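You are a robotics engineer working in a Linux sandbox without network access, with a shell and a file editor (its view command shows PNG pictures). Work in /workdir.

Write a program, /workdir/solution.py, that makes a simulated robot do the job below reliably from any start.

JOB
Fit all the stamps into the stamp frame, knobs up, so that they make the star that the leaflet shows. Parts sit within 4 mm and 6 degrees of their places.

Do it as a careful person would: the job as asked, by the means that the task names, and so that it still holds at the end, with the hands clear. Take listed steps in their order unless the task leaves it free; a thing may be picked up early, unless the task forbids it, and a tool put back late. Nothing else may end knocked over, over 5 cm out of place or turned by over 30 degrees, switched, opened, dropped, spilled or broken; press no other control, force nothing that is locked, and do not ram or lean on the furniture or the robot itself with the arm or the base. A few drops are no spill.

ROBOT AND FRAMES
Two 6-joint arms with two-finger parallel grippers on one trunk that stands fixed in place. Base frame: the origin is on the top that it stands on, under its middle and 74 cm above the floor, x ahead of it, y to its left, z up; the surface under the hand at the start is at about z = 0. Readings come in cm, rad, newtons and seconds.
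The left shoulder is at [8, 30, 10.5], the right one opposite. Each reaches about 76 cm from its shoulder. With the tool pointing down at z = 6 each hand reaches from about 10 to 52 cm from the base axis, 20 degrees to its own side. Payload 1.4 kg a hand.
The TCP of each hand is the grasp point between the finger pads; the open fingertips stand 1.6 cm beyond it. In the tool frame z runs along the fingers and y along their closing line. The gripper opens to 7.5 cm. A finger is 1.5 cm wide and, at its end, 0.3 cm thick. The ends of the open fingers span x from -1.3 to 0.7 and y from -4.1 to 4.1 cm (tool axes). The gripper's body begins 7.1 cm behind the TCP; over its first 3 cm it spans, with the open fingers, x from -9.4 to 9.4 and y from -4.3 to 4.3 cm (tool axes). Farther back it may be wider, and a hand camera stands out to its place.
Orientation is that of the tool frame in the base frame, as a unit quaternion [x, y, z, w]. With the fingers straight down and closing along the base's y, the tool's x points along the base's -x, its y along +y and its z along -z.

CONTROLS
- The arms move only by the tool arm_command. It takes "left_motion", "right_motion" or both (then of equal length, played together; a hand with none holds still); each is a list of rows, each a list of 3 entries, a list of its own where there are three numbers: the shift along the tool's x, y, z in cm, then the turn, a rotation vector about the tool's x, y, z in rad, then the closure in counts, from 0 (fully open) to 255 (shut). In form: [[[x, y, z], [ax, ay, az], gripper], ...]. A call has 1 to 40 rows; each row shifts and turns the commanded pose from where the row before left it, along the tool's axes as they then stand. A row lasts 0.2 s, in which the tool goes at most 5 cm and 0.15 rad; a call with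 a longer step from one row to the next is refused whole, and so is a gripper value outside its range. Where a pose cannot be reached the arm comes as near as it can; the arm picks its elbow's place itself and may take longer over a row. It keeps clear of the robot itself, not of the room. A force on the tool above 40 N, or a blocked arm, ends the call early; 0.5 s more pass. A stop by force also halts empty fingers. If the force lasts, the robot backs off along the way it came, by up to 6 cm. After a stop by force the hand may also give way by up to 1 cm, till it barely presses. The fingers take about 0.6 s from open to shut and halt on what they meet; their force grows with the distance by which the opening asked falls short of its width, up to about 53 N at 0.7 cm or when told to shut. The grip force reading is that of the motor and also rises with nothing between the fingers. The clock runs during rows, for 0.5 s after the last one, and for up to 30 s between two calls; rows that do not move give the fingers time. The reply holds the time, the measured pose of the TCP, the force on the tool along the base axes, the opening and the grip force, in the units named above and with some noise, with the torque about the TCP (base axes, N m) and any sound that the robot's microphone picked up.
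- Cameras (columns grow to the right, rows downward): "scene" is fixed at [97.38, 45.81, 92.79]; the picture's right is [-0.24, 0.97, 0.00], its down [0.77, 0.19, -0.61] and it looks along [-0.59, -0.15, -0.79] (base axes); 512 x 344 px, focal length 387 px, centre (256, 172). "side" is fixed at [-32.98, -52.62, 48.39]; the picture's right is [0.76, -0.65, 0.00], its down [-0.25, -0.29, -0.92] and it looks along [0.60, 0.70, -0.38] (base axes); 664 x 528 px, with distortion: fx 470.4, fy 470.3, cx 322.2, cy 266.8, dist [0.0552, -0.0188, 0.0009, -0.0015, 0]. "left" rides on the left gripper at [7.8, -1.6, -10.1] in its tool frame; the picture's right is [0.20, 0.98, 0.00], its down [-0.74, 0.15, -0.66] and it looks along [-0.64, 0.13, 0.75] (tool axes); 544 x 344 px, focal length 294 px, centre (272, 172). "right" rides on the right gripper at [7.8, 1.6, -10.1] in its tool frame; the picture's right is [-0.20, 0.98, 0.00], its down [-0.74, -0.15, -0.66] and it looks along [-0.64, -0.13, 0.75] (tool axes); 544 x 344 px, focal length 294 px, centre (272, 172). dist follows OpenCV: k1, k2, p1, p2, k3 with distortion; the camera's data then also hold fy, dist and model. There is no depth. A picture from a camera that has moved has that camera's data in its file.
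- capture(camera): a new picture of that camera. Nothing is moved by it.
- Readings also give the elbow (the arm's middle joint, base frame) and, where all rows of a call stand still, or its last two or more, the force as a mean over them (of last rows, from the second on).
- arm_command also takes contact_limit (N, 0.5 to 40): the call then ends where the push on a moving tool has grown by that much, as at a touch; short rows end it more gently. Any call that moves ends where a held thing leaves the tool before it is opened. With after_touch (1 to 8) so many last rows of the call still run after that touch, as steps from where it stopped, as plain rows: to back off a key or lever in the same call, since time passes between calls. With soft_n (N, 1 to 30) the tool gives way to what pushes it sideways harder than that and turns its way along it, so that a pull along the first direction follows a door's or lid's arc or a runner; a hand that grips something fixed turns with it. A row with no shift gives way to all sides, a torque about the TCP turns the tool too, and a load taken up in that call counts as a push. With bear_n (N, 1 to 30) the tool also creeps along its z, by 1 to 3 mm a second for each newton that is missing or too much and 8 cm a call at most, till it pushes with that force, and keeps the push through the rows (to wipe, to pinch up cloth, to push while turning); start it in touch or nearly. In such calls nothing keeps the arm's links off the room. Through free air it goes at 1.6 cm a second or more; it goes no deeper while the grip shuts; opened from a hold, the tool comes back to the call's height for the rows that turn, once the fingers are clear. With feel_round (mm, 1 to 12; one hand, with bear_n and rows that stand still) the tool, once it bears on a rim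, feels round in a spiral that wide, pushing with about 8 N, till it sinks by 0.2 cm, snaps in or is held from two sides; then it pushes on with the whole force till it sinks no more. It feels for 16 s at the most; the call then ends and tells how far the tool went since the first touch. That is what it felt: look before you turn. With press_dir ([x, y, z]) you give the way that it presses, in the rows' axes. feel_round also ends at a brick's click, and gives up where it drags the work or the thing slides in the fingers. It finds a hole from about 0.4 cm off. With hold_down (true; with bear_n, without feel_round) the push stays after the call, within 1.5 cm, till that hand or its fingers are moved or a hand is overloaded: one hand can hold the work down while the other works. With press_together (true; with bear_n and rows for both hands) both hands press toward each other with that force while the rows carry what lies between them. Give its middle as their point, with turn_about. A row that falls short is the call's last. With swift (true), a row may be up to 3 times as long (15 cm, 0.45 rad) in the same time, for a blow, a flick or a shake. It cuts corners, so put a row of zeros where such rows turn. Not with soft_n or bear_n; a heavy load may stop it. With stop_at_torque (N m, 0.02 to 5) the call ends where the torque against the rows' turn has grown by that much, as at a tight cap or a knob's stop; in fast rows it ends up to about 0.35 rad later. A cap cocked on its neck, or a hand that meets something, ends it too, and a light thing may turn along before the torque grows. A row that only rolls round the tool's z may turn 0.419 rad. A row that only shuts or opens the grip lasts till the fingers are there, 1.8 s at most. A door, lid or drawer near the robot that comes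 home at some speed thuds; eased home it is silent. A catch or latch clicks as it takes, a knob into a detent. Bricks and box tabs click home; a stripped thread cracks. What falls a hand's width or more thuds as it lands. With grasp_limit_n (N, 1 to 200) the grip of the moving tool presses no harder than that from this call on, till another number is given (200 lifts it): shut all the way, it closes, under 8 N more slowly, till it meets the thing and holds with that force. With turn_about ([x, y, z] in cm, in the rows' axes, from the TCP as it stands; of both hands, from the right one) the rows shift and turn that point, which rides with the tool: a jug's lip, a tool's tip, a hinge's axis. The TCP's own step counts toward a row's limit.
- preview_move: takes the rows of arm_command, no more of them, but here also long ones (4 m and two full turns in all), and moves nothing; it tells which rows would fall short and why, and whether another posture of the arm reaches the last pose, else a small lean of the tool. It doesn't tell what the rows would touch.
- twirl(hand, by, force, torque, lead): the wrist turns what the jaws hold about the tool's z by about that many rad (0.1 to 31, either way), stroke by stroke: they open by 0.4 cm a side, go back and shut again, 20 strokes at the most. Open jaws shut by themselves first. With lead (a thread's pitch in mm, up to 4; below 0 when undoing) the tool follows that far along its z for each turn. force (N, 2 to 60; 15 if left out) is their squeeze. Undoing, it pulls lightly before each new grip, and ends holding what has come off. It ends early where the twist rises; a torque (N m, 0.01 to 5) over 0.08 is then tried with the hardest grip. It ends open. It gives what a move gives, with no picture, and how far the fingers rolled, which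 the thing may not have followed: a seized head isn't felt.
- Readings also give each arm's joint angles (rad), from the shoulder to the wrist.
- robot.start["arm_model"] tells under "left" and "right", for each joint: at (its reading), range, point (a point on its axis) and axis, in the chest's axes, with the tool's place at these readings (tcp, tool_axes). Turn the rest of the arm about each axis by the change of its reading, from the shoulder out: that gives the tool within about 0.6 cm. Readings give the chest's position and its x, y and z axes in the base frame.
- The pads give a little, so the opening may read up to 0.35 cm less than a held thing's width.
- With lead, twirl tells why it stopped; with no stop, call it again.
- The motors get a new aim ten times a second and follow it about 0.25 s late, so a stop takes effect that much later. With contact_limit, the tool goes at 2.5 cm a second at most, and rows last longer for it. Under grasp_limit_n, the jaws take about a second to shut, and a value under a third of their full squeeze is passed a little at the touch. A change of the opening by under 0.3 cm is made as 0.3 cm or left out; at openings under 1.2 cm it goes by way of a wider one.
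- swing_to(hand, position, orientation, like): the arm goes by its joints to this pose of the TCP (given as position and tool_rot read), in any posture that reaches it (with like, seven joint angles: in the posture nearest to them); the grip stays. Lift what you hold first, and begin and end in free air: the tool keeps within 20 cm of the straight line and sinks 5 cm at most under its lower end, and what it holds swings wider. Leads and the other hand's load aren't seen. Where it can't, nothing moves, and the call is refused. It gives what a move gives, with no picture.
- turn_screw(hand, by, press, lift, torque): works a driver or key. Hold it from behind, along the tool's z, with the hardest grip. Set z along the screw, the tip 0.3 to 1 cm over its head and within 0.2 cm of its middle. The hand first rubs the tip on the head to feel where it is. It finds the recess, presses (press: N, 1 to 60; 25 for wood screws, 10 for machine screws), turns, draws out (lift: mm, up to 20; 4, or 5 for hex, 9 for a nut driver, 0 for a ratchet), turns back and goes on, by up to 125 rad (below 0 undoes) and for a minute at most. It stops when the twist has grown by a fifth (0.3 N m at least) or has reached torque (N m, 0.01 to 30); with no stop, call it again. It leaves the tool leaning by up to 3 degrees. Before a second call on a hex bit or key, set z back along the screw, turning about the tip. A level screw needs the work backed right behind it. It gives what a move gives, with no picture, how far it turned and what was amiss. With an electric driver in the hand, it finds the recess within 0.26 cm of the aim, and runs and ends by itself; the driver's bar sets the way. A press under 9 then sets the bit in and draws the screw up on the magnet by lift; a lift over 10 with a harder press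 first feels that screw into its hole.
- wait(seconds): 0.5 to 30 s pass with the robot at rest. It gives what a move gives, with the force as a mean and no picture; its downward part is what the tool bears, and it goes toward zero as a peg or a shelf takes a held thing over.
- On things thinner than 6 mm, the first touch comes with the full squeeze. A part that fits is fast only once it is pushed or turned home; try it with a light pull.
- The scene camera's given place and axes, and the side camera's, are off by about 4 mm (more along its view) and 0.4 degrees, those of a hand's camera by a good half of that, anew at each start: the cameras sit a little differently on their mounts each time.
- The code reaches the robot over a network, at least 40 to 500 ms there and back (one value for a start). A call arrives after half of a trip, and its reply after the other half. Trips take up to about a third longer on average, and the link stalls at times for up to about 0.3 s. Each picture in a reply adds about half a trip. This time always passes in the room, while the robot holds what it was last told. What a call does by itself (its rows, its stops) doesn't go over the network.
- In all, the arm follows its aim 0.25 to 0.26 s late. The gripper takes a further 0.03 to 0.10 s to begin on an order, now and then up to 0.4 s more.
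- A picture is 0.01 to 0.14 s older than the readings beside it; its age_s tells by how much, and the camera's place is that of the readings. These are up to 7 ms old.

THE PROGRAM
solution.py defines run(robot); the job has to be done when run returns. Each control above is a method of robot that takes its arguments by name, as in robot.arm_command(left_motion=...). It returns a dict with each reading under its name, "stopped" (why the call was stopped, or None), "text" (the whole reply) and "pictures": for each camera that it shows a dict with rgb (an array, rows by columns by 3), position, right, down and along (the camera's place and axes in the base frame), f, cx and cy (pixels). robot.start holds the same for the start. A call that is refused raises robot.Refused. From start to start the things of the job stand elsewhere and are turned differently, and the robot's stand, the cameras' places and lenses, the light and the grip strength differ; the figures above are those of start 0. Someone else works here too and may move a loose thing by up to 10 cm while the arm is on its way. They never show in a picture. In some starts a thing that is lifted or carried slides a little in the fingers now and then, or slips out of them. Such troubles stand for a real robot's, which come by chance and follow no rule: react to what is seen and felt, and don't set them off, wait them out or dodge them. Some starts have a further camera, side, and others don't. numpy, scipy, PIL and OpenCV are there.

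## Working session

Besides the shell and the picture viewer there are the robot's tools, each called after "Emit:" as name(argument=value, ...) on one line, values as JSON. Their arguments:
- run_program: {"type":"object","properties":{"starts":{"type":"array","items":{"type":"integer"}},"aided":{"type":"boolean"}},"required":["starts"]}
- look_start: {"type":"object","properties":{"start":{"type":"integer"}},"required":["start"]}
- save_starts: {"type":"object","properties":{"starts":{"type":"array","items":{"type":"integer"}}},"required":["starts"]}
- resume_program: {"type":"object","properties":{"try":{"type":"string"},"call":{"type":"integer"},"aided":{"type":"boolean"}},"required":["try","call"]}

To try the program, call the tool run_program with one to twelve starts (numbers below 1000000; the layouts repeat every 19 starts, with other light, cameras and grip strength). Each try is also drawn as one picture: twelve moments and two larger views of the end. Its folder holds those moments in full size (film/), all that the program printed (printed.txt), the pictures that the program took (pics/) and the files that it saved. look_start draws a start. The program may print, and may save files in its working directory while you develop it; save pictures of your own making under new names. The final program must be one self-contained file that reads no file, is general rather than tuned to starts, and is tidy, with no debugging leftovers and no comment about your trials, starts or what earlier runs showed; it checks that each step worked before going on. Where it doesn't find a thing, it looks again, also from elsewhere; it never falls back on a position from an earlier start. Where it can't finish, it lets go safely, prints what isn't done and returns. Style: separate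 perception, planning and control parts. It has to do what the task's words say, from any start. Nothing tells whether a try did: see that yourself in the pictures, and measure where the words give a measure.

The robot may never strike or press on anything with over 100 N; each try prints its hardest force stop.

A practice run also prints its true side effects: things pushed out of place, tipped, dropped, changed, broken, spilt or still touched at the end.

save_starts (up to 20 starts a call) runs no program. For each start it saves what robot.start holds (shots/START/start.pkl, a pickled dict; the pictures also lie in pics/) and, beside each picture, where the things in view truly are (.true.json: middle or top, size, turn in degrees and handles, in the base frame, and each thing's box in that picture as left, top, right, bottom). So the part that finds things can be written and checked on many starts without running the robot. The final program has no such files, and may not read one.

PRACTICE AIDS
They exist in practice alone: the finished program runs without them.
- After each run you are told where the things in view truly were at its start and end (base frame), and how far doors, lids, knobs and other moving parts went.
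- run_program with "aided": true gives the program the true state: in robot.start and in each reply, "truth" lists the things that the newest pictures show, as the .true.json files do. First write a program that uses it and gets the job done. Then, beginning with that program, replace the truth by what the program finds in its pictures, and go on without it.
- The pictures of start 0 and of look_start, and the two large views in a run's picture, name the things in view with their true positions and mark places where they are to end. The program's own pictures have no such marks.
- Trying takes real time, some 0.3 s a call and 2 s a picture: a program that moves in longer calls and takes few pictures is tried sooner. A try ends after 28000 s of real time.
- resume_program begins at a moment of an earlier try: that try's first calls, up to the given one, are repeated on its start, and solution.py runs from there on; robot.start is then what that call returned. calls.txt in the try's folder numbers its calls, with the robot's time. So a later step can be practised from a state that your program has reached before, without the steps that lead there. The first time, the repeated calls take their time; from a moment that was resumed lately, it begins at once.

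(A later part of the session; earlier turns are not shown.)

```bash
cd /workdir && cat src/g_moves.py
```

```text
# ======================================================================================
# Planning: which stamp goes where, and in which grip
# ======================================================================================

PICK_OPENING, RELEASE_OPENING = 3.5, 2.6
PINCH_HEIGHT = 3.05               # where on the knob the pads take hold
SEATED_SHIFT, SEATED_TURN, SEATED_SLOPE = 0.33, np.radians(4.5), np.radians(3)
ENTRY_ROOM, LEAST_ROOM, SNUG_ROOM = 0.35, 0.12, -0.02
PLACING_TILTS = np.radians([21, 36])      # the steepest grips for the frame: preferred, at need


@dataclass(eq=False)
class Move:
    """One stamp's way, to a place in the frame or to a free spot on the table."""
    arm: ArmModel
    stamp: Body
    grip: np.ndarray              # the tool's pose in the stamp's frame
    place: Place = None
    turn: np.ndarray = None       # which of its like-looking turns the stamp gets at the place
    spot: np.ndarray = None
    cost: float = 0.0


def plate_corners(shape, placed):
    return apply(placed, at_height(shape.outline, 0))


def misfit(shape, placed, wanted):
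    """How far, seen from above, the plate's corners are from where they are wanted, at most."""
    return norm((plate_corners(shape, placed) - plate_corners(shape, wanted))[..., :2]).max(-1)


def lies_in(stamp, frame, place):
    """Whether a stamp lies flat on the frame's floor, near enough to a pose to be slid there."""
    return stamp.parent is frame and misfit(stamp.shape, stamp.pose, place) < 1.2 \
        and plate_corners(stamp.shape, stamp.pose)[:, 2].max() < FRAME_FLOOR + 0.35


def polygon_gap(a, b):
    """The gap between convex polygons (..., n, 2), negative where they overlap."""
    def beyond(a, b):
        normals = unit((np.roll(a, -1, -2) - a)[..., ::-1] * [1, -1])
        heights = ((b[..., None, :, :] - a[..., None, :]) * normals[..., None, :]).sum(-1)
        return heights.min(-1).max(-1)

    return np.maximum(beyond(a, b), beyond(b, a))


def roomiest(place, neighbours, wanted):
    """The pose in the frame near a place's target that has up to so much room, and its room."""
    shape, best = STAMPS[place.colour], place.target
    steps = np.linspace(-1, 1, 17)
    grid = stack(steps[:, None, None], steps[:, None], 0.03 * steps[::4]).reshape(-1, 3)
    for scale in (1, 0.15):
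        poses = best @ level_pose(*(scale * grid).T)
        corners = plate_corners(shape, poses)[..., :2]
        room = FRAME_INNER / 2 - np.abs(corners).max((1, 2))
        for other in neighbours:
            if norm(other.pose[:2, 3] - best[:2, 3]) < other.shape.radius + shape.radius + 1:
                room = np.minimum(room, polygon_gap(corners, plate_corners(other.shape, other.pose)[:, :2]))
        k = np.argmax(np.minimum(room, wanted) - 0.1 * misfit(shape, poses, place.target))
        best = poses[k]
    return best, room[k]


def knob_grips(arm):
    """Poses of the tool in a stamp's frame that pinch its knob, and what each one's tilt costs."""
    heading, tilt = (grid.ravel() for grid in np.meshgrid(
        np.radians(np.arange(0, 360, 7.5)), np.radians([-20, -10, 0, 10, 20, 28, 35, 42, 48, 52, 55])))
    pinch = stack(-0.15, 0, 0.5 + 0.45 * np.sin(tilt))
    grips = tool_pose(PINCH_HEIGHT * Z, heading, tilt) @ pose(-pinch) @ inverse(arm.fingers.pose)
    return grips, 6 * (tilt - 0.1) ** 2


def strain(arm, tools):
    """How awkward it is for the arm to come down to each pose; infinite if it can't."""
    q = arm.readings_for(np.stack([tools, hovering(tools)]))
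    room = joint_room(arm, q).min(0) - JOINT_MARGIN - 0.03
    cost = 0.04 / (np.maximum(room, 0) + 0.03) + 0.15 * q[0, ..., 5] ** 2 + (q[0, ..., 4] - QUARTER) ** 2
    return np.where(room > 0, cost, np.inf)


def cheapest_first(costs, most):
    order = np.argsort(costs, axis=None)[:most]
    return [np.unravel_index(k, costs.shape) for k in order if np.isfinite(costs.flat[k])]


class Planner:
    """Chooses the next move from what the world shows."""

    def __init__(self, world):
        self.world = world
        self.layouts = {way: star_places(way) for way in (True, False)}
        self.failed = []                          # moves that didn't work
        self.resettings = collections.Counter()   # how often each seated stamp was set anew

    def failures(self, stamp=None, place=None):
        return sum(move.stamp is stamp or place is not None and move.place is place for move in self.failed)

    @property
    def places(self):
        return self.layouts[bool(self.world.red_on_right >= 0)]

    def in_frame(self):
        return [stamp for stamp in self.world.stamps
                if stamp.parent is self.world.frame and not stamp.missed]

    def seated(self):
        """The stamps that lie flat in their places, by place."""
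        seats = {}
        for stamp, place in itertools.product(self.in_frame(), self.places):
            if stamp.shape.name == place.colour:
                offset = inverse(place.nominal) @ stamp.pose
                turn = np.angle(np.exp(1j * stamp.shape.turns * yaw_of(offset))) / stamp.shape.turns
                if norm(offset[:3, 3]) < SEATED_SHIFT and abs(turn) < SEATED_TURN \
                        and slope_of(offset) < SEATED_SLOPE:
                    seats[place] = stamp
        return seats

    def open_places(self):
        """The empty places of the leaflet's first unfinished step."""
        seats = self.seated()
        empty = [place for place in self.places if place not in seats]
        return [place for place in empty if place.colour == empty[0].colour]

    def space(self, arm, opening, ignoring=()):
        """The space of an arm once the other is parked."""
        others = []
        for other in self.world.arms.values():
            if other is not arm:
                tools = parking_poses(self.world, other)
                others.append(other.solids(other.readings_for(tools[0]) if len(tools) else None))
        return Space(self.world, arm, opening, others, ignoring)

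    def entry(self, place, stamp, wanted=ENTRY_ROOM):
        return roomiest(place, [other for other in self.in_frame() if other is not stamp], wanted)

    def grips(self, arm, stamp, placed):
        """The grips in which the arm could have the stamp, and their costs."""
        if stamp.parent is arm and placed is None:
            return inverse(stamp.pose)[None], np.zeros(1)
        grips, costs = knob_grips(arm)
        for failed in self.failed:
            if failed.stamp is stamp and failed.arm is arm:
                costs = costs + 2 * np.exp(-norm(to_twist(inverse(failed.grip) @ grips)[:, 3:]) / 0.3)
        return grips, costs + strain(arm, (stamp.placed() if placed is None else placed) @ grips)

    def arms_for(self, stamp):
        return [stamp.parent] if isinstance(stamp.parent, ArmModel) else list(self.world.arms.values())

    def to_frame(self, stamp, places, tilt, spot=None):
        """The best move that takes a stamp straight to one of the places, from a spot if given."""
        moves, held = [], spot is None and isinstance(stamp.parent, ArmModel)
        source = stamp.placed() if spot is None else spot
        ends = list(itertools.product(places, stamp.shape.like_turns))
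        goals = np.array([self.world.frame.placed() @ place.target @ turn for place, turn in ends])
        extras = np.array([0.7 * self.failures(place=place)
                           - 3 * lies_in(stamp, self.world.frame, place.nominal @ turn) for place, turn in ends])
        for arm in self.arms_for(stamp) if held else self.world.arms.values():
            grips, costs = self.grips(arm, stamp, spot)
            usable = np.isfinite(costs) & (grips[:, 2, 2] < -np.cos(tilt + 0.15 * held))
            if not usable.any():
                continue
            grips = grips[usable]
            costs = costs[usable] + strain(arm, goals[:, None] @ grips) + extras[:, None]
            picking = self.space(arm, PICK_OPENING, [stamp])
            placing = self.space(arm, RELEASE_OPENING, [stamp])
            for end, k in cheapest_first(costs, 150):
                if (held or picking.lets_down(source @ grips[k], 0.1)) \
                        and placing.lets_down(goals[end] @ grips[k], -0.2 if held else 0.1):
                    moves.append(Move(arm, stamp, grips[k], *ends[end], cost=costs[end, k]))
                    break
        return min(moves, key=lambda move: move.cost, default=None)

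    def best_grip(self, arm, stamp, ignoring=()):
        grips, costs = self.grips(arm, stamp, None)
        space = self.space(arm, PICK_OPENING, [stamp, *ignoring])
        for k in cheapest_first(costs, 300):
            if stamp.parent is arm or space.lets_down(stamp.placed() @ grips[k]):
                return Move(arm, stamp, grips[k], cost=costs[k])
        return None

    def free_spots(self, stamp):
        """Spots on the table with room for the stamp, and how unhandy each is for the frame's arm."""
        world = self.world
        spots = stack(np.arange(12, 50, 2.0)[:, None],
                      world.leaflet.placed()[1, 3] + np.arange(-42, 43, 2.0), 0).reshape(-1, 3)
        room = distance_to(world.solids(but=stamp), spots + Z) - stamp.shape.radius
        reach = {arm: norm(spots - arm.base) for arm in world.arms.values()}
        free = (room > 1.2) & (np.min(list(reach.values()), 0) > 13 + stamp.shape.radius)
        if stamp.parent is None:
            free &= norm(spots - stamp.pose[:3, 3]) > 8
        placer = min(reach, key=lambda arm: norm(world.frame.placed()[:3, 3] - arm.base))
        costs = ((reach[placer] - 30) / 12) ** 2 + 1.5 / np.clip(room, 1, 4)
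        for failed in self.failed:
            if failed.spot is not None:
                costs = costs + 2 * np.exp(-norm(spots - failed.spot[:3, 3]) / 5)
        return spots[free], (costs + norm(spots - stamp.placed()[:3, 3]) / 60)[free]

    def to_table(self, stamp, places=(), tilt=None):
        """The best move to a free spot; given places, to one from which the stamp gets there."""
        moves = [move for arm in self.arms_for(stamp) if (move := self.best_grip(arm, stamp))]
        spots, unhandy = self.free_spots(stamp)
        goals = pose(spots[:, None], about(Z, np.radians(np.arange(0, 360, 20))))
        for move in sorted(moves, key=lambda move: move.cost):
            costs = unhandy[:, None] + strain(move.arm, goals @ move.grip)
            space, trials = self.space(move.arm, PICK_OPENING, [stamp]), 0
            for k in cheapest_first(costs, 400):
                if trials < 25 and space.lets_down(goals[k] @ move.grip, 0.1):
                    trials += 1
                    if not places or self.to_frame(stamp, places, tilt, goals[k]):
                        move.spot, move.cost = goals[k], move.cost + costs[k]
                        return move
        return None

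    def deliver(self, stamps, places):
        """The best move that brings one of the stamps to one of the places, or nearer to it."""
        stamps = sorted(stamps, key=self.failures)
        for tilt in PLACING_TILTS:
            moves = [move for stamp in stamps if (move := self.to_frame(stamp, places, tilt))]
            if moves:
                return min(moves, key=lambda move: move.cost + self.failures(move.stamp))
            for stamp in stamps:
                if move := self.to_table(stamp, places, tilt):
                    return move
        return None

    def make_way(self, stamps):
        """A move that takes away a loose stamp which is in the way of picking one of these."""
        loose = [stamp for stamp in self.world.stamps if stamp.parent is None]
        for stamp, arm in itertools.product(stamps, self.world.arms.values()):
            if wish := self.best_grip(arm, stamp, loose):
                for other in loose:
                    alone = self.space(arm, PICK_OPENING, [s for s in loose if s is not other] + [stamp])
                    if other is not stamp and not alone.lets_down(stamp.placed() @ wish.grip) \
                            and (move := self.to_table(other)):
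                        return move
        return None

    def crowding(self, places):
        """A seated stamp that has to be set better before these places have room, with its place."""
        for place in places:
            if self.entry(place, None)[1] < LEAST_ROOM:
                offsets = {seat: min(misfit(stamp.shape, stamp.pose, seat.target @ turn)
                                     for turn in stamp.shape.like_turns) - 0.05 * self.resettings[stamp]
                           for seat, stamp in self.seated().items()
                           if self.entry(place, stamp)[1] > self.entry(place, None)[1] + 0.005}
                if offsets and max(offsets.values()) > 0.06:
                    return max(offsets, key=offsets.get)
        return None

    def strays(self):
        """The stamps that lie in the frame out of place, or anywhere askew, the highest first."""
        seated = self.seated().values()
        strays = [stamp for stamp in self.world.stamps if not stamp.missed and stamp not in seated
                  and (stamp.parent is self.world.frame or slope_of(stamp.pose) > 0.15 or stamp.pose[2, 3] > 0.8)]
        return sorted(strays, key=lambda stamp: self.failures(stamp) - stamp.placed()[2, 3])

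    def next_move(self):
        """The next move of an empty hand; None if there is none to be made."""
        places, seats = self.open_places(), self.seated()
        for stray in self.strays():
            if move := self.move_for(stray):
                return move
        if seat := self.crowding(places):
            self.resettings[seats[seat]] += 1
            if move := self.to_frame(seats[seat], [seat], PLACING_TILTS[-1]):
                return move
        stamps = [stamp for stamp in self.world.stamps if stamp.parent is None and not stamp.missed
                  and stamp.shape.name == places[0].colour]
        return self.deliver(stamps, places) or self.make_way(stamps)

    def move_for(self, stamp):
        """Where a held or stray stamp goes: toward its place if its step has come, else aside."""
        places = [place for place in self.open_places()
                  if place.colour == stamp.shape.name and self.entry(place, stamp)[1] > 0]
        return (places and self.deliver([stamp], places)) or self.to_table(stamp)
```

```bash
cd /workdir && cat src/h_control.py src/z_dev.py
```

```text
# ======================================================================================
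# Control: driving the arms
# ======================================================================================

FRICTION = np.array([5, 13, 10.5, 7.5, 7.5, 6]) / 1000      # how far each joint trails its command
BRISK, GENTLE, ROW_TURN, MOST_ROWS = 4.0, 1.5, 0.135, 40    # cm and rad a row, rows a call
EMPTY_GRIP = 0.7                  # narrower than this, the fingers hold no knob


class Setback(Exception):
    """A step did not work, and the job has to be planned anew from where it stands."""


class Driver:
    """Sends the arms along paths, and keeps the world in step with the readings and pictures."""

    def __init__(self, robot, world):
        self.robot, self.world = robot, world
        self.told = {arm: arm.joints for arm in world.arms.values()}
        self.closure = dict.fromkeys(self.told, 0)
        self.parked = set()

    def look(self, arm):
        return self.world.observe(arm, self.robot.capture(camera=arm.side)["pictures"][arm.side])

    def send(self, arm, twists, **options):
        rows = [[twist[:3].tolist(), twist[3:].tolist(), self.closure[arm]] for twist in twists]
        try:
            reply = self.robot.arm_command(**{arm.side + "_motion": rows}, **options)
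        except self.robot.Refused as refusal:
            self.told[arm] = arm.joints
            raise Setback(str(refusal)) from refusal
        for each in self.told:
            each.opening = reply[each.side + "_grip_width"]
            each.moved_to(read_pose(reply, each.side))
        if reply["stopped"] or "out of reach" in reply["text"] or "would meet" in reply["text"]:
            self.told[arm] = arm.joints
            raise Setback(reply["stopped"] or "the arm fell short")
        if self.world.held_by(arm) and arm.opening < EMPTY_GRIP:
            raise Setback("the stamp has slipped out")

    def set_opening(self, arm, opening):
        """Sets the opening that the fingers take from the next row on."""
        self.closure[arm] = round(255 * (1 - opening / FULL_OPENING))

    def grip(self, arm, opening):
        self.set_opening(arm, opening)
        self.send(arm, np.zeros((2, 6)))

    def follow(self, arm, legs, pace=1.0):
        """Runs along legs of true poses, each joint's command leading by that joint's friction."""
        stops = [arm.joints]
        for leg in legs:
            q = np.vstack([stops[-1], arm.readings_for(leg[1:])])
            tools = chain(arm.base, q)[0]
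            twists = to_twist(inverse(tools[:-1]) @ tools[1:])
            step = pace * np.where(leg[1:, 2, 3] < TRAVEL_HEIGHT - 2.5, GENTLE, BRISK)
            rows = np.r_[0, np.maximum(norm(twists[:, :3]) / step, norm(twists[:, 3:]) / ROW_TURN).cumsum()]
            if rows[-1] > 0.02 or leg is legs[-1]:
                shares = np.linspace(0, rows[-1], 2 + int(rows[-1]))[1:]
                stops += list(stack(*(np.interp(shares, rows, joint) for joint in q.T)))
            if rows[-1] > 2:
                stops.append(stops[-1])
        change = np.diff(stops, axis=0) / FRICTION
        commands = stops[1:] + FRICTION * change / (np.abs(change) + 0.12)
        self.parked.discard(arm)
        self.play(arm, commands)
        self.told[arm] = self.told[arm] + 0.3 * np.clip(arm.joints - stops[-1], -FRICTION, FRICTION)

    def play(self, arm, commands):
        """Sends joint commands as rows; a step that is too long for one row is split."""
        joints = [self.told[arm]]
        for command in commands:
            twist = to_twist(inverse(chain(arm.base, joints[-1])[0]) @ chain(arm.base, command)[0])
            parts = 1 + int(max(norm(twist[:3]) / 4.7, norm(twist[3:]) / 0.145))
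            joints += list(np.linspace(joints[-1], command, parts + 1)[1:])
        tools = chain(arm.base, np.array(joints))[0]
        twists = to_twist(inverse(tools[:-1]) @ tools[1:])
        for first in range(0, len(twists), MOST_ROWS):
            self.told[arm] = joints[min(first + MOST_ROWS, len(twists))]
            self.send(arm, twists[first:first + MOST_ROWS])

    def shift(self, arm, tool, pace=1.0):
        self.follow(arm, [straight(arm.placed(), tool)], pace)

    def touch_down(self, arm):
        """Lowers the tool until it, or what it holds, rests on something."""
        tool = arm.placed()
        step = np.r_[-0.5 * tool[2, :3], 0, 0, 0]
        self.parked.discard(arm)
        try:
            self.send(arm, np.tile(step, (int(np.clip(2 * (tool[2, 3] - 2), 1, MOST_ROWS)), 1)),
                      contact_limit=10)
        except Setback:
            pass
        self.told[arm] = arm.joints

    def come_down(self, arm, tool):
        """Goes from a viewing pose to above the tool's pose, and down to it."""
        self.follow(arm, [straight(arm.placed(), hovering(tool)), straight(hovering(tool), tool)])

    def space(self, arm):
        others = [other.solids() for other in self.told if other is not arm]
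        return Space(self.world, arm, max(arm.opening, PICK_OPENING), others)

    def travel(self, arm, goal):
        """Goes to a goal at travel height; False, and nothing moves, if no way there is free."""
        space = self.space(arm)
        legs = space.clearance(goal[None])[0] > 0 and space.route(goal)
        if legs:
            self.follow(arm, legs)
        return bool(legs)

    def park(self, arm):
        if arm not in self.parked:
            self.set_opening(arm, 0)
            if any(self.travel(arm, tool) for tool in parking_poses(self.world, arm)):
                self.parked.add(arm)

    def clear_for(self, arm):
        for other in self.told:
            if other is not arm:
                self.park(other)


# ======================================================================================
# Control: the job
# ======================================================================================

MOST_STEPS, MOST_SETBACKS, MOST_RETRIES, MOST_ENTRIES, MOST_VIEWS = 110, 40, 3, 3, 45
NEAR_KNOB = 3.2                   # the height over the grip from which the last look is taken
OVER_PLATES, INSIDE, OVER_FLOOR = PLATE + 0.3, 0.45, 0.2    # heights of a stamp over the floor


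class Job:
    def __init__(self, robot):
        self.world = World(robot.start)
        self.planner, self.driver = Planner(self.world), Driver(robot, self.world)
        self.active = self.world.arms["left"]
        self.retries = 0          # with the stamp that is held, in its present grip
        self.unfound = []         # the shapes that the last search left lacking
        for arm in self.world.arms.values():
            self.world.observe(arm, robot.start["pictures"][arm.side])

    def use(self, arm):
        self.active = arm
        self.driver.clear_for(arm)

    def search(self):
        """Looks over the table from ever new places until nothing is lacking."""
        search, holding = Search(self.world), self.world.held_by(self.active)
        for _ in range(MOST_VIEWS):
            lacking = self.world.lacking()
            if all(shape in self.unfound or holding and shape.is_stamp for shape in lacking):
                return
            for arm, tool in search.views(self.active):
                if (arm is self.active or not holding) \
                        and self.planner.space(arm, 0).clearance(tool[None])[0] > 0:
                    self.use(arm)
                    self.driver.set_opening(arm, 0)
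                    if self.driver.travel(arm, tool):
                        self.driver.look(arm)
                        search.note(arm)
                        break
        self.unfound = self.world.lacking()

    def go_to_view(self, arm, tool):
        """Travels to where the camera shows the spot at which the tool is to work."""
        views = [viewing(tool, farther) for farther in (0, 3, 6)] + [hovering(tool)]
        if not any(self.driver.travel(arm, view) for view in views):
            raise Setback("no way is free")

    def see(self, arm, *bodies):
        """Takes a picture in which these bodies have to show, from a little aside at need."""
        for aside in (0, 1, -2):
            if aside:
                self.driver.shift(arm, pose(0.4 * Z) @ arm.placed() @ level_pose(0, 0, 0.03 * aside))
            fits = self.driver.look(arm).fits
            unseen = [body for body in bodies if not any(body in (b, b.parent) for b in fits)]
            if not unseen:
                return
            if any(body.missed for body in unseen):
                break
        raise Setback(f"the {unseen[0].shape.name} one isn't where it was expected")

    def take_hold(self, move):
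        """Finds the stamp once more, brings the fingers round its knob and shuts them."""
        arm, stamp, driver = move.arm, move.stamp, self.driver

        def aim(since, allowed):
            tool = stamp.placed() @ move.grip
            if stamp.missed or misfit(stamp.shape, stamp.placed(), since) > allowed \
                    or not self.planner.space(arm, PICK_OPENING, [stamp]).lets_down(tool, -0.3):
                raise Setback("the stamp lies differently than planned")
            return tool

        self.use(arm)
        driver.set_opening(arm, PICK_OPENING)
        self.go_to_view(arm, stamp.placed() @ move.grip)
        before = stamp.placed()
        self.see(arm, stamp)
        aim(before, 2.5)
        driver.come_down(arm, stamp.placed() @ raised(move.grip, NEAR_KNOB))
        before = stamp.placed()
        driver.look(arm)
        tool = aim(before, 1.0)
        for _ in range(4):
            driver.shift(arm, tool)
            miss = norm(arm.placed()[:3, 3] - tool[:3, 3])
            if miss < (0.1 if stamp.parent else 0.2):
                break
        if miss > 0.45:
            raise Setback("the fingers did not get to the knob")
        driver.grip(arm, 0)
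        if not EMPTY_GRIP < arm.opening < 2 * KNOB_RADIUS + 0.4:
            raise Setback("the fingers did not close on the knob")
        self.world.take_up(stamp, arm)
        self.retries = 0

    def pick(self, move):
        self.take_hold(move)
        self.driver.shift(move.arm, hovering(move.arm.placed()))
        self.driver.look(move.arm)

    def steer(self, move, goal, tolerance, looks):
        """Brings the held stamp to goal() by readings and pictures; returns what it is off by."""
        arm, stamp = move.arm, move.stamp

        def error():
            corners = plate_corners(stamp.shape, stamp.placed()) - plate_corners(stamp.shape, wanted)
            return max(norm(corners[:, :2]).max(), np.abs(corners[:, 2]).max() / 3)

        wanted = goal()
        for _ in range(looks):
            for _ in range(4):
                self.driver.shift(arm, wanted @ inverse(stamp.pose))
                if error() < 0.8 * tolerance:
                    break
            self.see(arm, *((stamp, self.world.frame) if move.place else ()))
            wanted = goal()
            if error() < tolerance:
                break
        return error()

    def over_place(self, move, height, room=ENTRY_ROOM):
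        """The stamp's pose at a height over its place, shifted so that it has up to so much room."""
        entry = self.planner.entry(move.place, move.stamp, room)[0]
        return self.world.frame.placed() @ pose(height * Z) @ entry @ move.turn

    def enter(self, move):
        """Lines the stamp up and takes it down past its neighbours' edges; False if it stays out."""
        arm, stamp = move.arm, move.stamp
        room = self.planner.entry(move.place, stamp)[1]
        if room < 0:
            raise Setback("the place has no room")
        if self.steer(move, lambda: self.over_place(move, OVER_PLATES),
                      np.clip(0.5 * room, 0.06, 0.2), 4) > max(room, 0.15):
            return False
        for height in (PLATE - 0.1, PLATE - 0.4, PLATE - 0.7) * bool(room < 0.3) + (INSIDE,):
            wanted = self.over_place(move, height)
            self.driver.shift(arm, wanted @ inverse(stamp.pose), 0.4)
            if stamp.placed()[2, 3] > wanted[2, 3] + 0.35:
                break
        self.see(arm, stamp)
        corners = plate_corners(stamp.shape, inverse(self.world.frame.placed()) @ stamp.placed())
        return corners[:, 2].max() < FRAME_FLOOR + INSIDE + 0.4

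    def settle(self, move):
        """Slides the held stamp, just over the floor, snugly into its place and lets go of it."""
        if self.steer(move, lambda: self.over_place(move, OVER_FLOOR, SNUG_ROOM), 0.07, 3) > 0.3:
            raise Setback("the stamp did not get to its place")
        self.let_go(move.arm)
        self.see(move.arm, move.stamp)
        if self.planner.seated().get(move.place) is not move.stamp:
            raise Setback("the stamp does not sit in its place")

    def put_in_frame(self, move):
        arm, stamp, frame = move.arm, move.stamp, self.world.frame
        expected = self.over_place(move, 0)
        self.go_to_view(arm, expected @ inverse(stamp.pose))
        self.see(arm, stamp, frame)
        if misfit(stamp.shape, self.over_place(move, 0), expected) > 1.5 or FRAME in self.world.lacking():
            raise Setback("the frame has moved")
        self.driver.come_down(arm, self.over_place(move, OVER_PLATES + 0.5) @ inverse(stamp.pose))
        for _ in range(MOST_ENTRIES):
            if self.enter(move):
                return self.settle(move)
            rise = self.over_place(move, OVER_PLATES + 0.5)[2, 3] - stamp.placed()[2, 3]
            self.driver.shift(arm, pose(rise * Z) @ arm.placed())
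            self.see(arm, stamp)
        raise Setback("the stamp does not go in")

    def readjust(self, move):
        """Moves a stamp that is already between its neighbours, without lifting it out."""
        self.take_hold(move)
        self.driver.look(move.arm)
        self.settle(move)

    def put_on_table(self, move):
        arm, stamp = move.arm, move.stamp
        self.go_to_view(arm, move.spot @ inverse(stamp.pose))
        self.driver.look(arm)
        if not (norm(self.planner.free_spots(stamp)[0] - move.spot[:3, 3]) < 2.5).any():
            raise Setback("the spot is not free")
        self.driver.come_down(arm, raised(move.spot @ inverse(stamp.pose), 1.0))
        self.steer(move, lambda: move.spot, 0.15, 2)
        self.let_go(arm)
        self.driver.look(arm)

    def let_go(self, arm):
        stamp = self.world.held_by(arm)
        self.world.put_down(stamp)
        self.driver.grip(arm, RELEASE_OPENING)
        self.go_to_view(arm, arm.placed())

    def recover(self):
        """Gets the active hand back up after a setback, and notes a stamp that it has lost."""
        arm = self.active
        stamp = self.world.held_by(arm)
        if stamp and arm.opening < EMPTY_GRIP:
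            self.world.lose(stamp)
        if not self.world.held_by(arm) and arm.placed()[2, 3] < TRAVEL_HEIGHT - 2:
            self.driver.grip(arm, max(RELEASE_OPENING, arm.opening + 0.4 * (arm.opening < PICK_OPENING - 0.5)))
        if arm.placed()[2, 3] < TRAVEL_HEIGHT - 1 or stamp:
            self.driver.shift(arm, hovering(arm.placed()))
            self.driver.look(arm)

    def inspect(self):
        """Looks at the whole frame once more; True if every stamp still sits in its place."""
        since = self.world.pictures
        arm, middle = self.active, self.world.frame.placed()[:3, 3]
        self.driver.set_opening(arm, 0)
        ahead = np.arctan2(*(middle - arm.base)[1::-1])
        for heading in ahead + np.array([0.7, -0.7, 0, 1.3, -1.3]):
            back = about(Z, heading) @ (-2 * X)
            if self.driver.travel(arm, tool_pose(middle + back + 14 * Z, heading, 0.15)):
                self.driver.look(arm)
            if all(stamp.last_seen > since for stamp in self.planner.in_frame()):
                break
        return not self.planner.open_places()

    def step(self):
        """Does the next thing that the job needs; True once it is done."""
        world, planner = self.world, self.planner
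        if world.frame and not planner.open_places() and self.inspect():
            return True
        self.search()
        stamp = world.held_by(self.active)
        if stamp:
            self.retries += 1
            move = self.retries <= MOST_RETRIES and planner.move_for(stamp)
        else:
            move = world.frame and world.leaflet and planner.open_places() and planner.next_move()
            if not move:
                self.unfound = []
                raise Setback("no stamp can be fetched")
            stamp = move.stamp
            if move.place and lies_in(stamp, world.frame, move.place.nominal @ move.turn):
                self.attempt(self.readjust, move)
                return False
            self.attempt(self.pick, move)
            move = (move.place and planner.to_frame(stamp, [move.place], PLACING_TILTS[-1])
                    or planner.move_for(stamp))
        if not (move := move or planner.to_table(stamp)):
            raise Setback("the stamp can't be put anywhere")
        self.attempt(self.put_in_frame if move.place else self.put_on_table, move)
        return False

    def attempt(self, action, move):
        try:
            action(move)
        except Setback:
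            self.planner.failed.append(move)
            raise

    def work(self):
        setbacks, recovered = 0, True
        for _ in range(MOST_STEPS):
            try:
                if not recovered:
                    self.recover()
                recovered = True
                if self.step():
                    return
            except (Setback, np.linalg.LinAlgError) as setback:
                print("Setback:", setback)
                setbacks, recovered = setbacks + 1, False
                if setbacks > MOST_SETBACKS:
                    return

    def put_aside(self):
        """Lays a held stamp on a free spot of the table."""
        stamp = self.world.held_by(self.active)
        if stamp and (move := self.planner.to_table(stamp)):
            self.put_on_table(move)

    def set_down(self):
        """Lowers a held stamp right where it is and lets go of it."""
        if self.world.held_by(self.active):
            self.driver.touch_down(self.active)
            self.let_go(self.active)

    def finish(self):
        """Lets go of what is held, takes the hands away and tells what is left undone."""
        parkings = [functools.partial(self.driver.park, arm) for arm in self.world.arms.values()]
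        for action in (self.recover, self.put_aside, self.set_down, self.recover, *parkings):
            try:
                action()
            except Setback as setback:
                print("Setback:", setback)
        seats = self.planner.seated()
        undone = [place.colour for place in self.planner.places if place not in seats]
        print("Not in place: " + ", ".join(undone) if undone else "All stamps sit in their places.")


def run(robot):
    job = Job(robot)
    job.work()
    job.finish()
import pickle, time, os, traceback
np.set_printoptions(precision=2,suppress=True,linewidth=200)
class Recorder:
    def __init__(self, robot):
        self._r = robot; self.start = robot.start; self.Refused = robot.Refused
        self.n = 0; self.f = open('log.pkl', 'wb'); self.t=0
        pickle.dump(('start', {}, dict(robot.start), 0, None), self.f)
    def __getattr__(self, name):
        fn = getattr(self._r, name)
        def call(**kw):
            t = time.time(); r = fn(**kw); self.n += 1; self.t=r.get('t',self.t)
            pickle.dump((name, kw, dict(r), time.time() - t, None), self.f); self.f.flush()
            return r
        return call
REC=None
def say(*a):
    with open('trace.txt','a') as f: print(f'[{REC.n} {REC.t:.0f}s {time.time()-REC.t0:.0f}]',*a,file=f)
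def overlay(look,shot,sc=1.5):
    im=cv2.resize(shot['rgb'][...,::-1],None,fx=sc,fy=sc,interpolation=cv2.INTER_CUBIC); pic=look.picture
    cam=inverse(look.arm.camera.placed()); txt=[]
    for b in look.world.things():
        P=cam@b.placed(); e=facing_edges(b.shape,inverse(P)[:3,3]); pts=apply(P,e[:,0]); ok=(pts[:,2]>2)&pic.shows(pts)
        if not ok.any(): continue
        ok&=in_sight(np.zeros(3),pts,np.vstack([look.blockers(b),move_solids(P,b.shape.solids,-.09)]))
        if not ok.any(): continue
        f=look.fits.get(b); col=(0,255,0) if f else (0,0,255) if b.missed else (0,200,255)
        uv=pic.pixels(pts[ok])
        for p in uv: cv2.circle(im,tuple(np.round(((p+.5)*sc-.5)*16).astype(int)),12,col,-1,cv2.LINE_AA,4)
        if f: txt.append((uv.mean(0)*sc,f'{b.shape.name[0]}{f.matched*100:.0f}/{f.colour*100:.0f}'))
    im=np.ascontiguousarray(im[::-1,::-1])
    for p,t in txt:
        o=(int(im.shape[1]-p[0]),int(im.shape[0]-p[1])); cv2.putText(im,t,o,0,.4,(0,0,0),3,cv2.LINE_AA); cv2.putText(im,t,o,0,.4,(255,255,255),1,cv2.LINE_AA)
    return im
def where(b):
    P=b.placed(); return f'{b.shape.name}#{b.block.start}({P[0,3]:.1f},{P[1,3]:.1f},{P[2,3]:.2f},{np.degrees(yaw_of(P)):.0f}/{np.degrees(slope_of(P)):.1f})'
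def patch(cls,name,before=None,after=None):
    old=getattr(cls,name)
    def new(*a,**k):
        if before: before(*a,**k)
        r=old(*a,**k)
        if after: after(r,*a,**k)
        return r
    setattr(cls,name,new)
def seen(look,w,arm,shot):
    os.makedirs('ov',exist_ok=True); cv2.imwrite(f'ov/{REC.n:04d}.jpg',overlay(look,shot))
    h=w.held_by(arm)
    say('  look',arm.side[0],arm.placed()[:3,3],' '.join(f'{k.shape.name[:2]}{"*" if k.sightings==1 else ""}{"H" if k is h else ""}{f.matched*100:.0f}' for k,f in look.fits.items()),'|',' '.join('MISSED '+where(k) for k in w.things() if k.missed),where(h) if h else '',np.round(to_twist(h.pose@about_)[:3],2) if h else '')
about_=pose(PINCH_HEIGHT*Z)
def tell(tag):
    def f(job,m): say(tag,m.arm.side,where(m.stamp),'tilt',round(np.degrees(np.arccos(-m.grip[2,2]))),'cost',round(m.cost,2),'->',m.place.nominal[:2,3] if m.place else m.spot[:2,3])
    return f
def placed_(r,job,m):
    o=inverse(m.place.target@m.turn)@m.stamp.pose; say('PLACED',m.place.colour,'off',m.stamp.pose[:2,3]-m.place.target[:2,3],round(np.degrees(yaw_of(o)),1),'of',len(job.planner.seated()))
def run(robot):
    global REC
    REC=robot=Recorder(robot); REC.t0=time.time()
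    patch(World,'observe',after=seen); patch(Job,'pick',tell('PICK')); patch(Job,'put_in_frame',tell('PUT'),placed_); patch(Job,'readjust',tell('ADJUST'),placed_); patch(Job,'enter',after=lambda r,j,m: say('  enter' if r else 'ENTRY FAILED',round(j.planner.entry(m.place,m.stamp)[1],2))); patch(Job,'put_on_table',tell('RELAY'))
    patch(Job,'steer',after=lambda r,j,m,g,t,*a: say('  steer',round(r,3),'tol',round(t,3)))
    patch(Driver,'grip',after=lambda r,d,arm,o: say('  grip',o,arm.opening))
    patch(Setback,'__init__',lambda s,*a: say('SETBACK',*a))
    patch(Job,'search',after=lambda r,j: j.world.lacking() and say('LACKING',[s.name for s in j.world.lacking()]))
    job=Job(robot)
    try:
        job.work(); job.finish()
    except Exception:
        say(traceback.format_exc()); print(traceback.format_exc())
    for b in job.world.things(): say(where(b))
```

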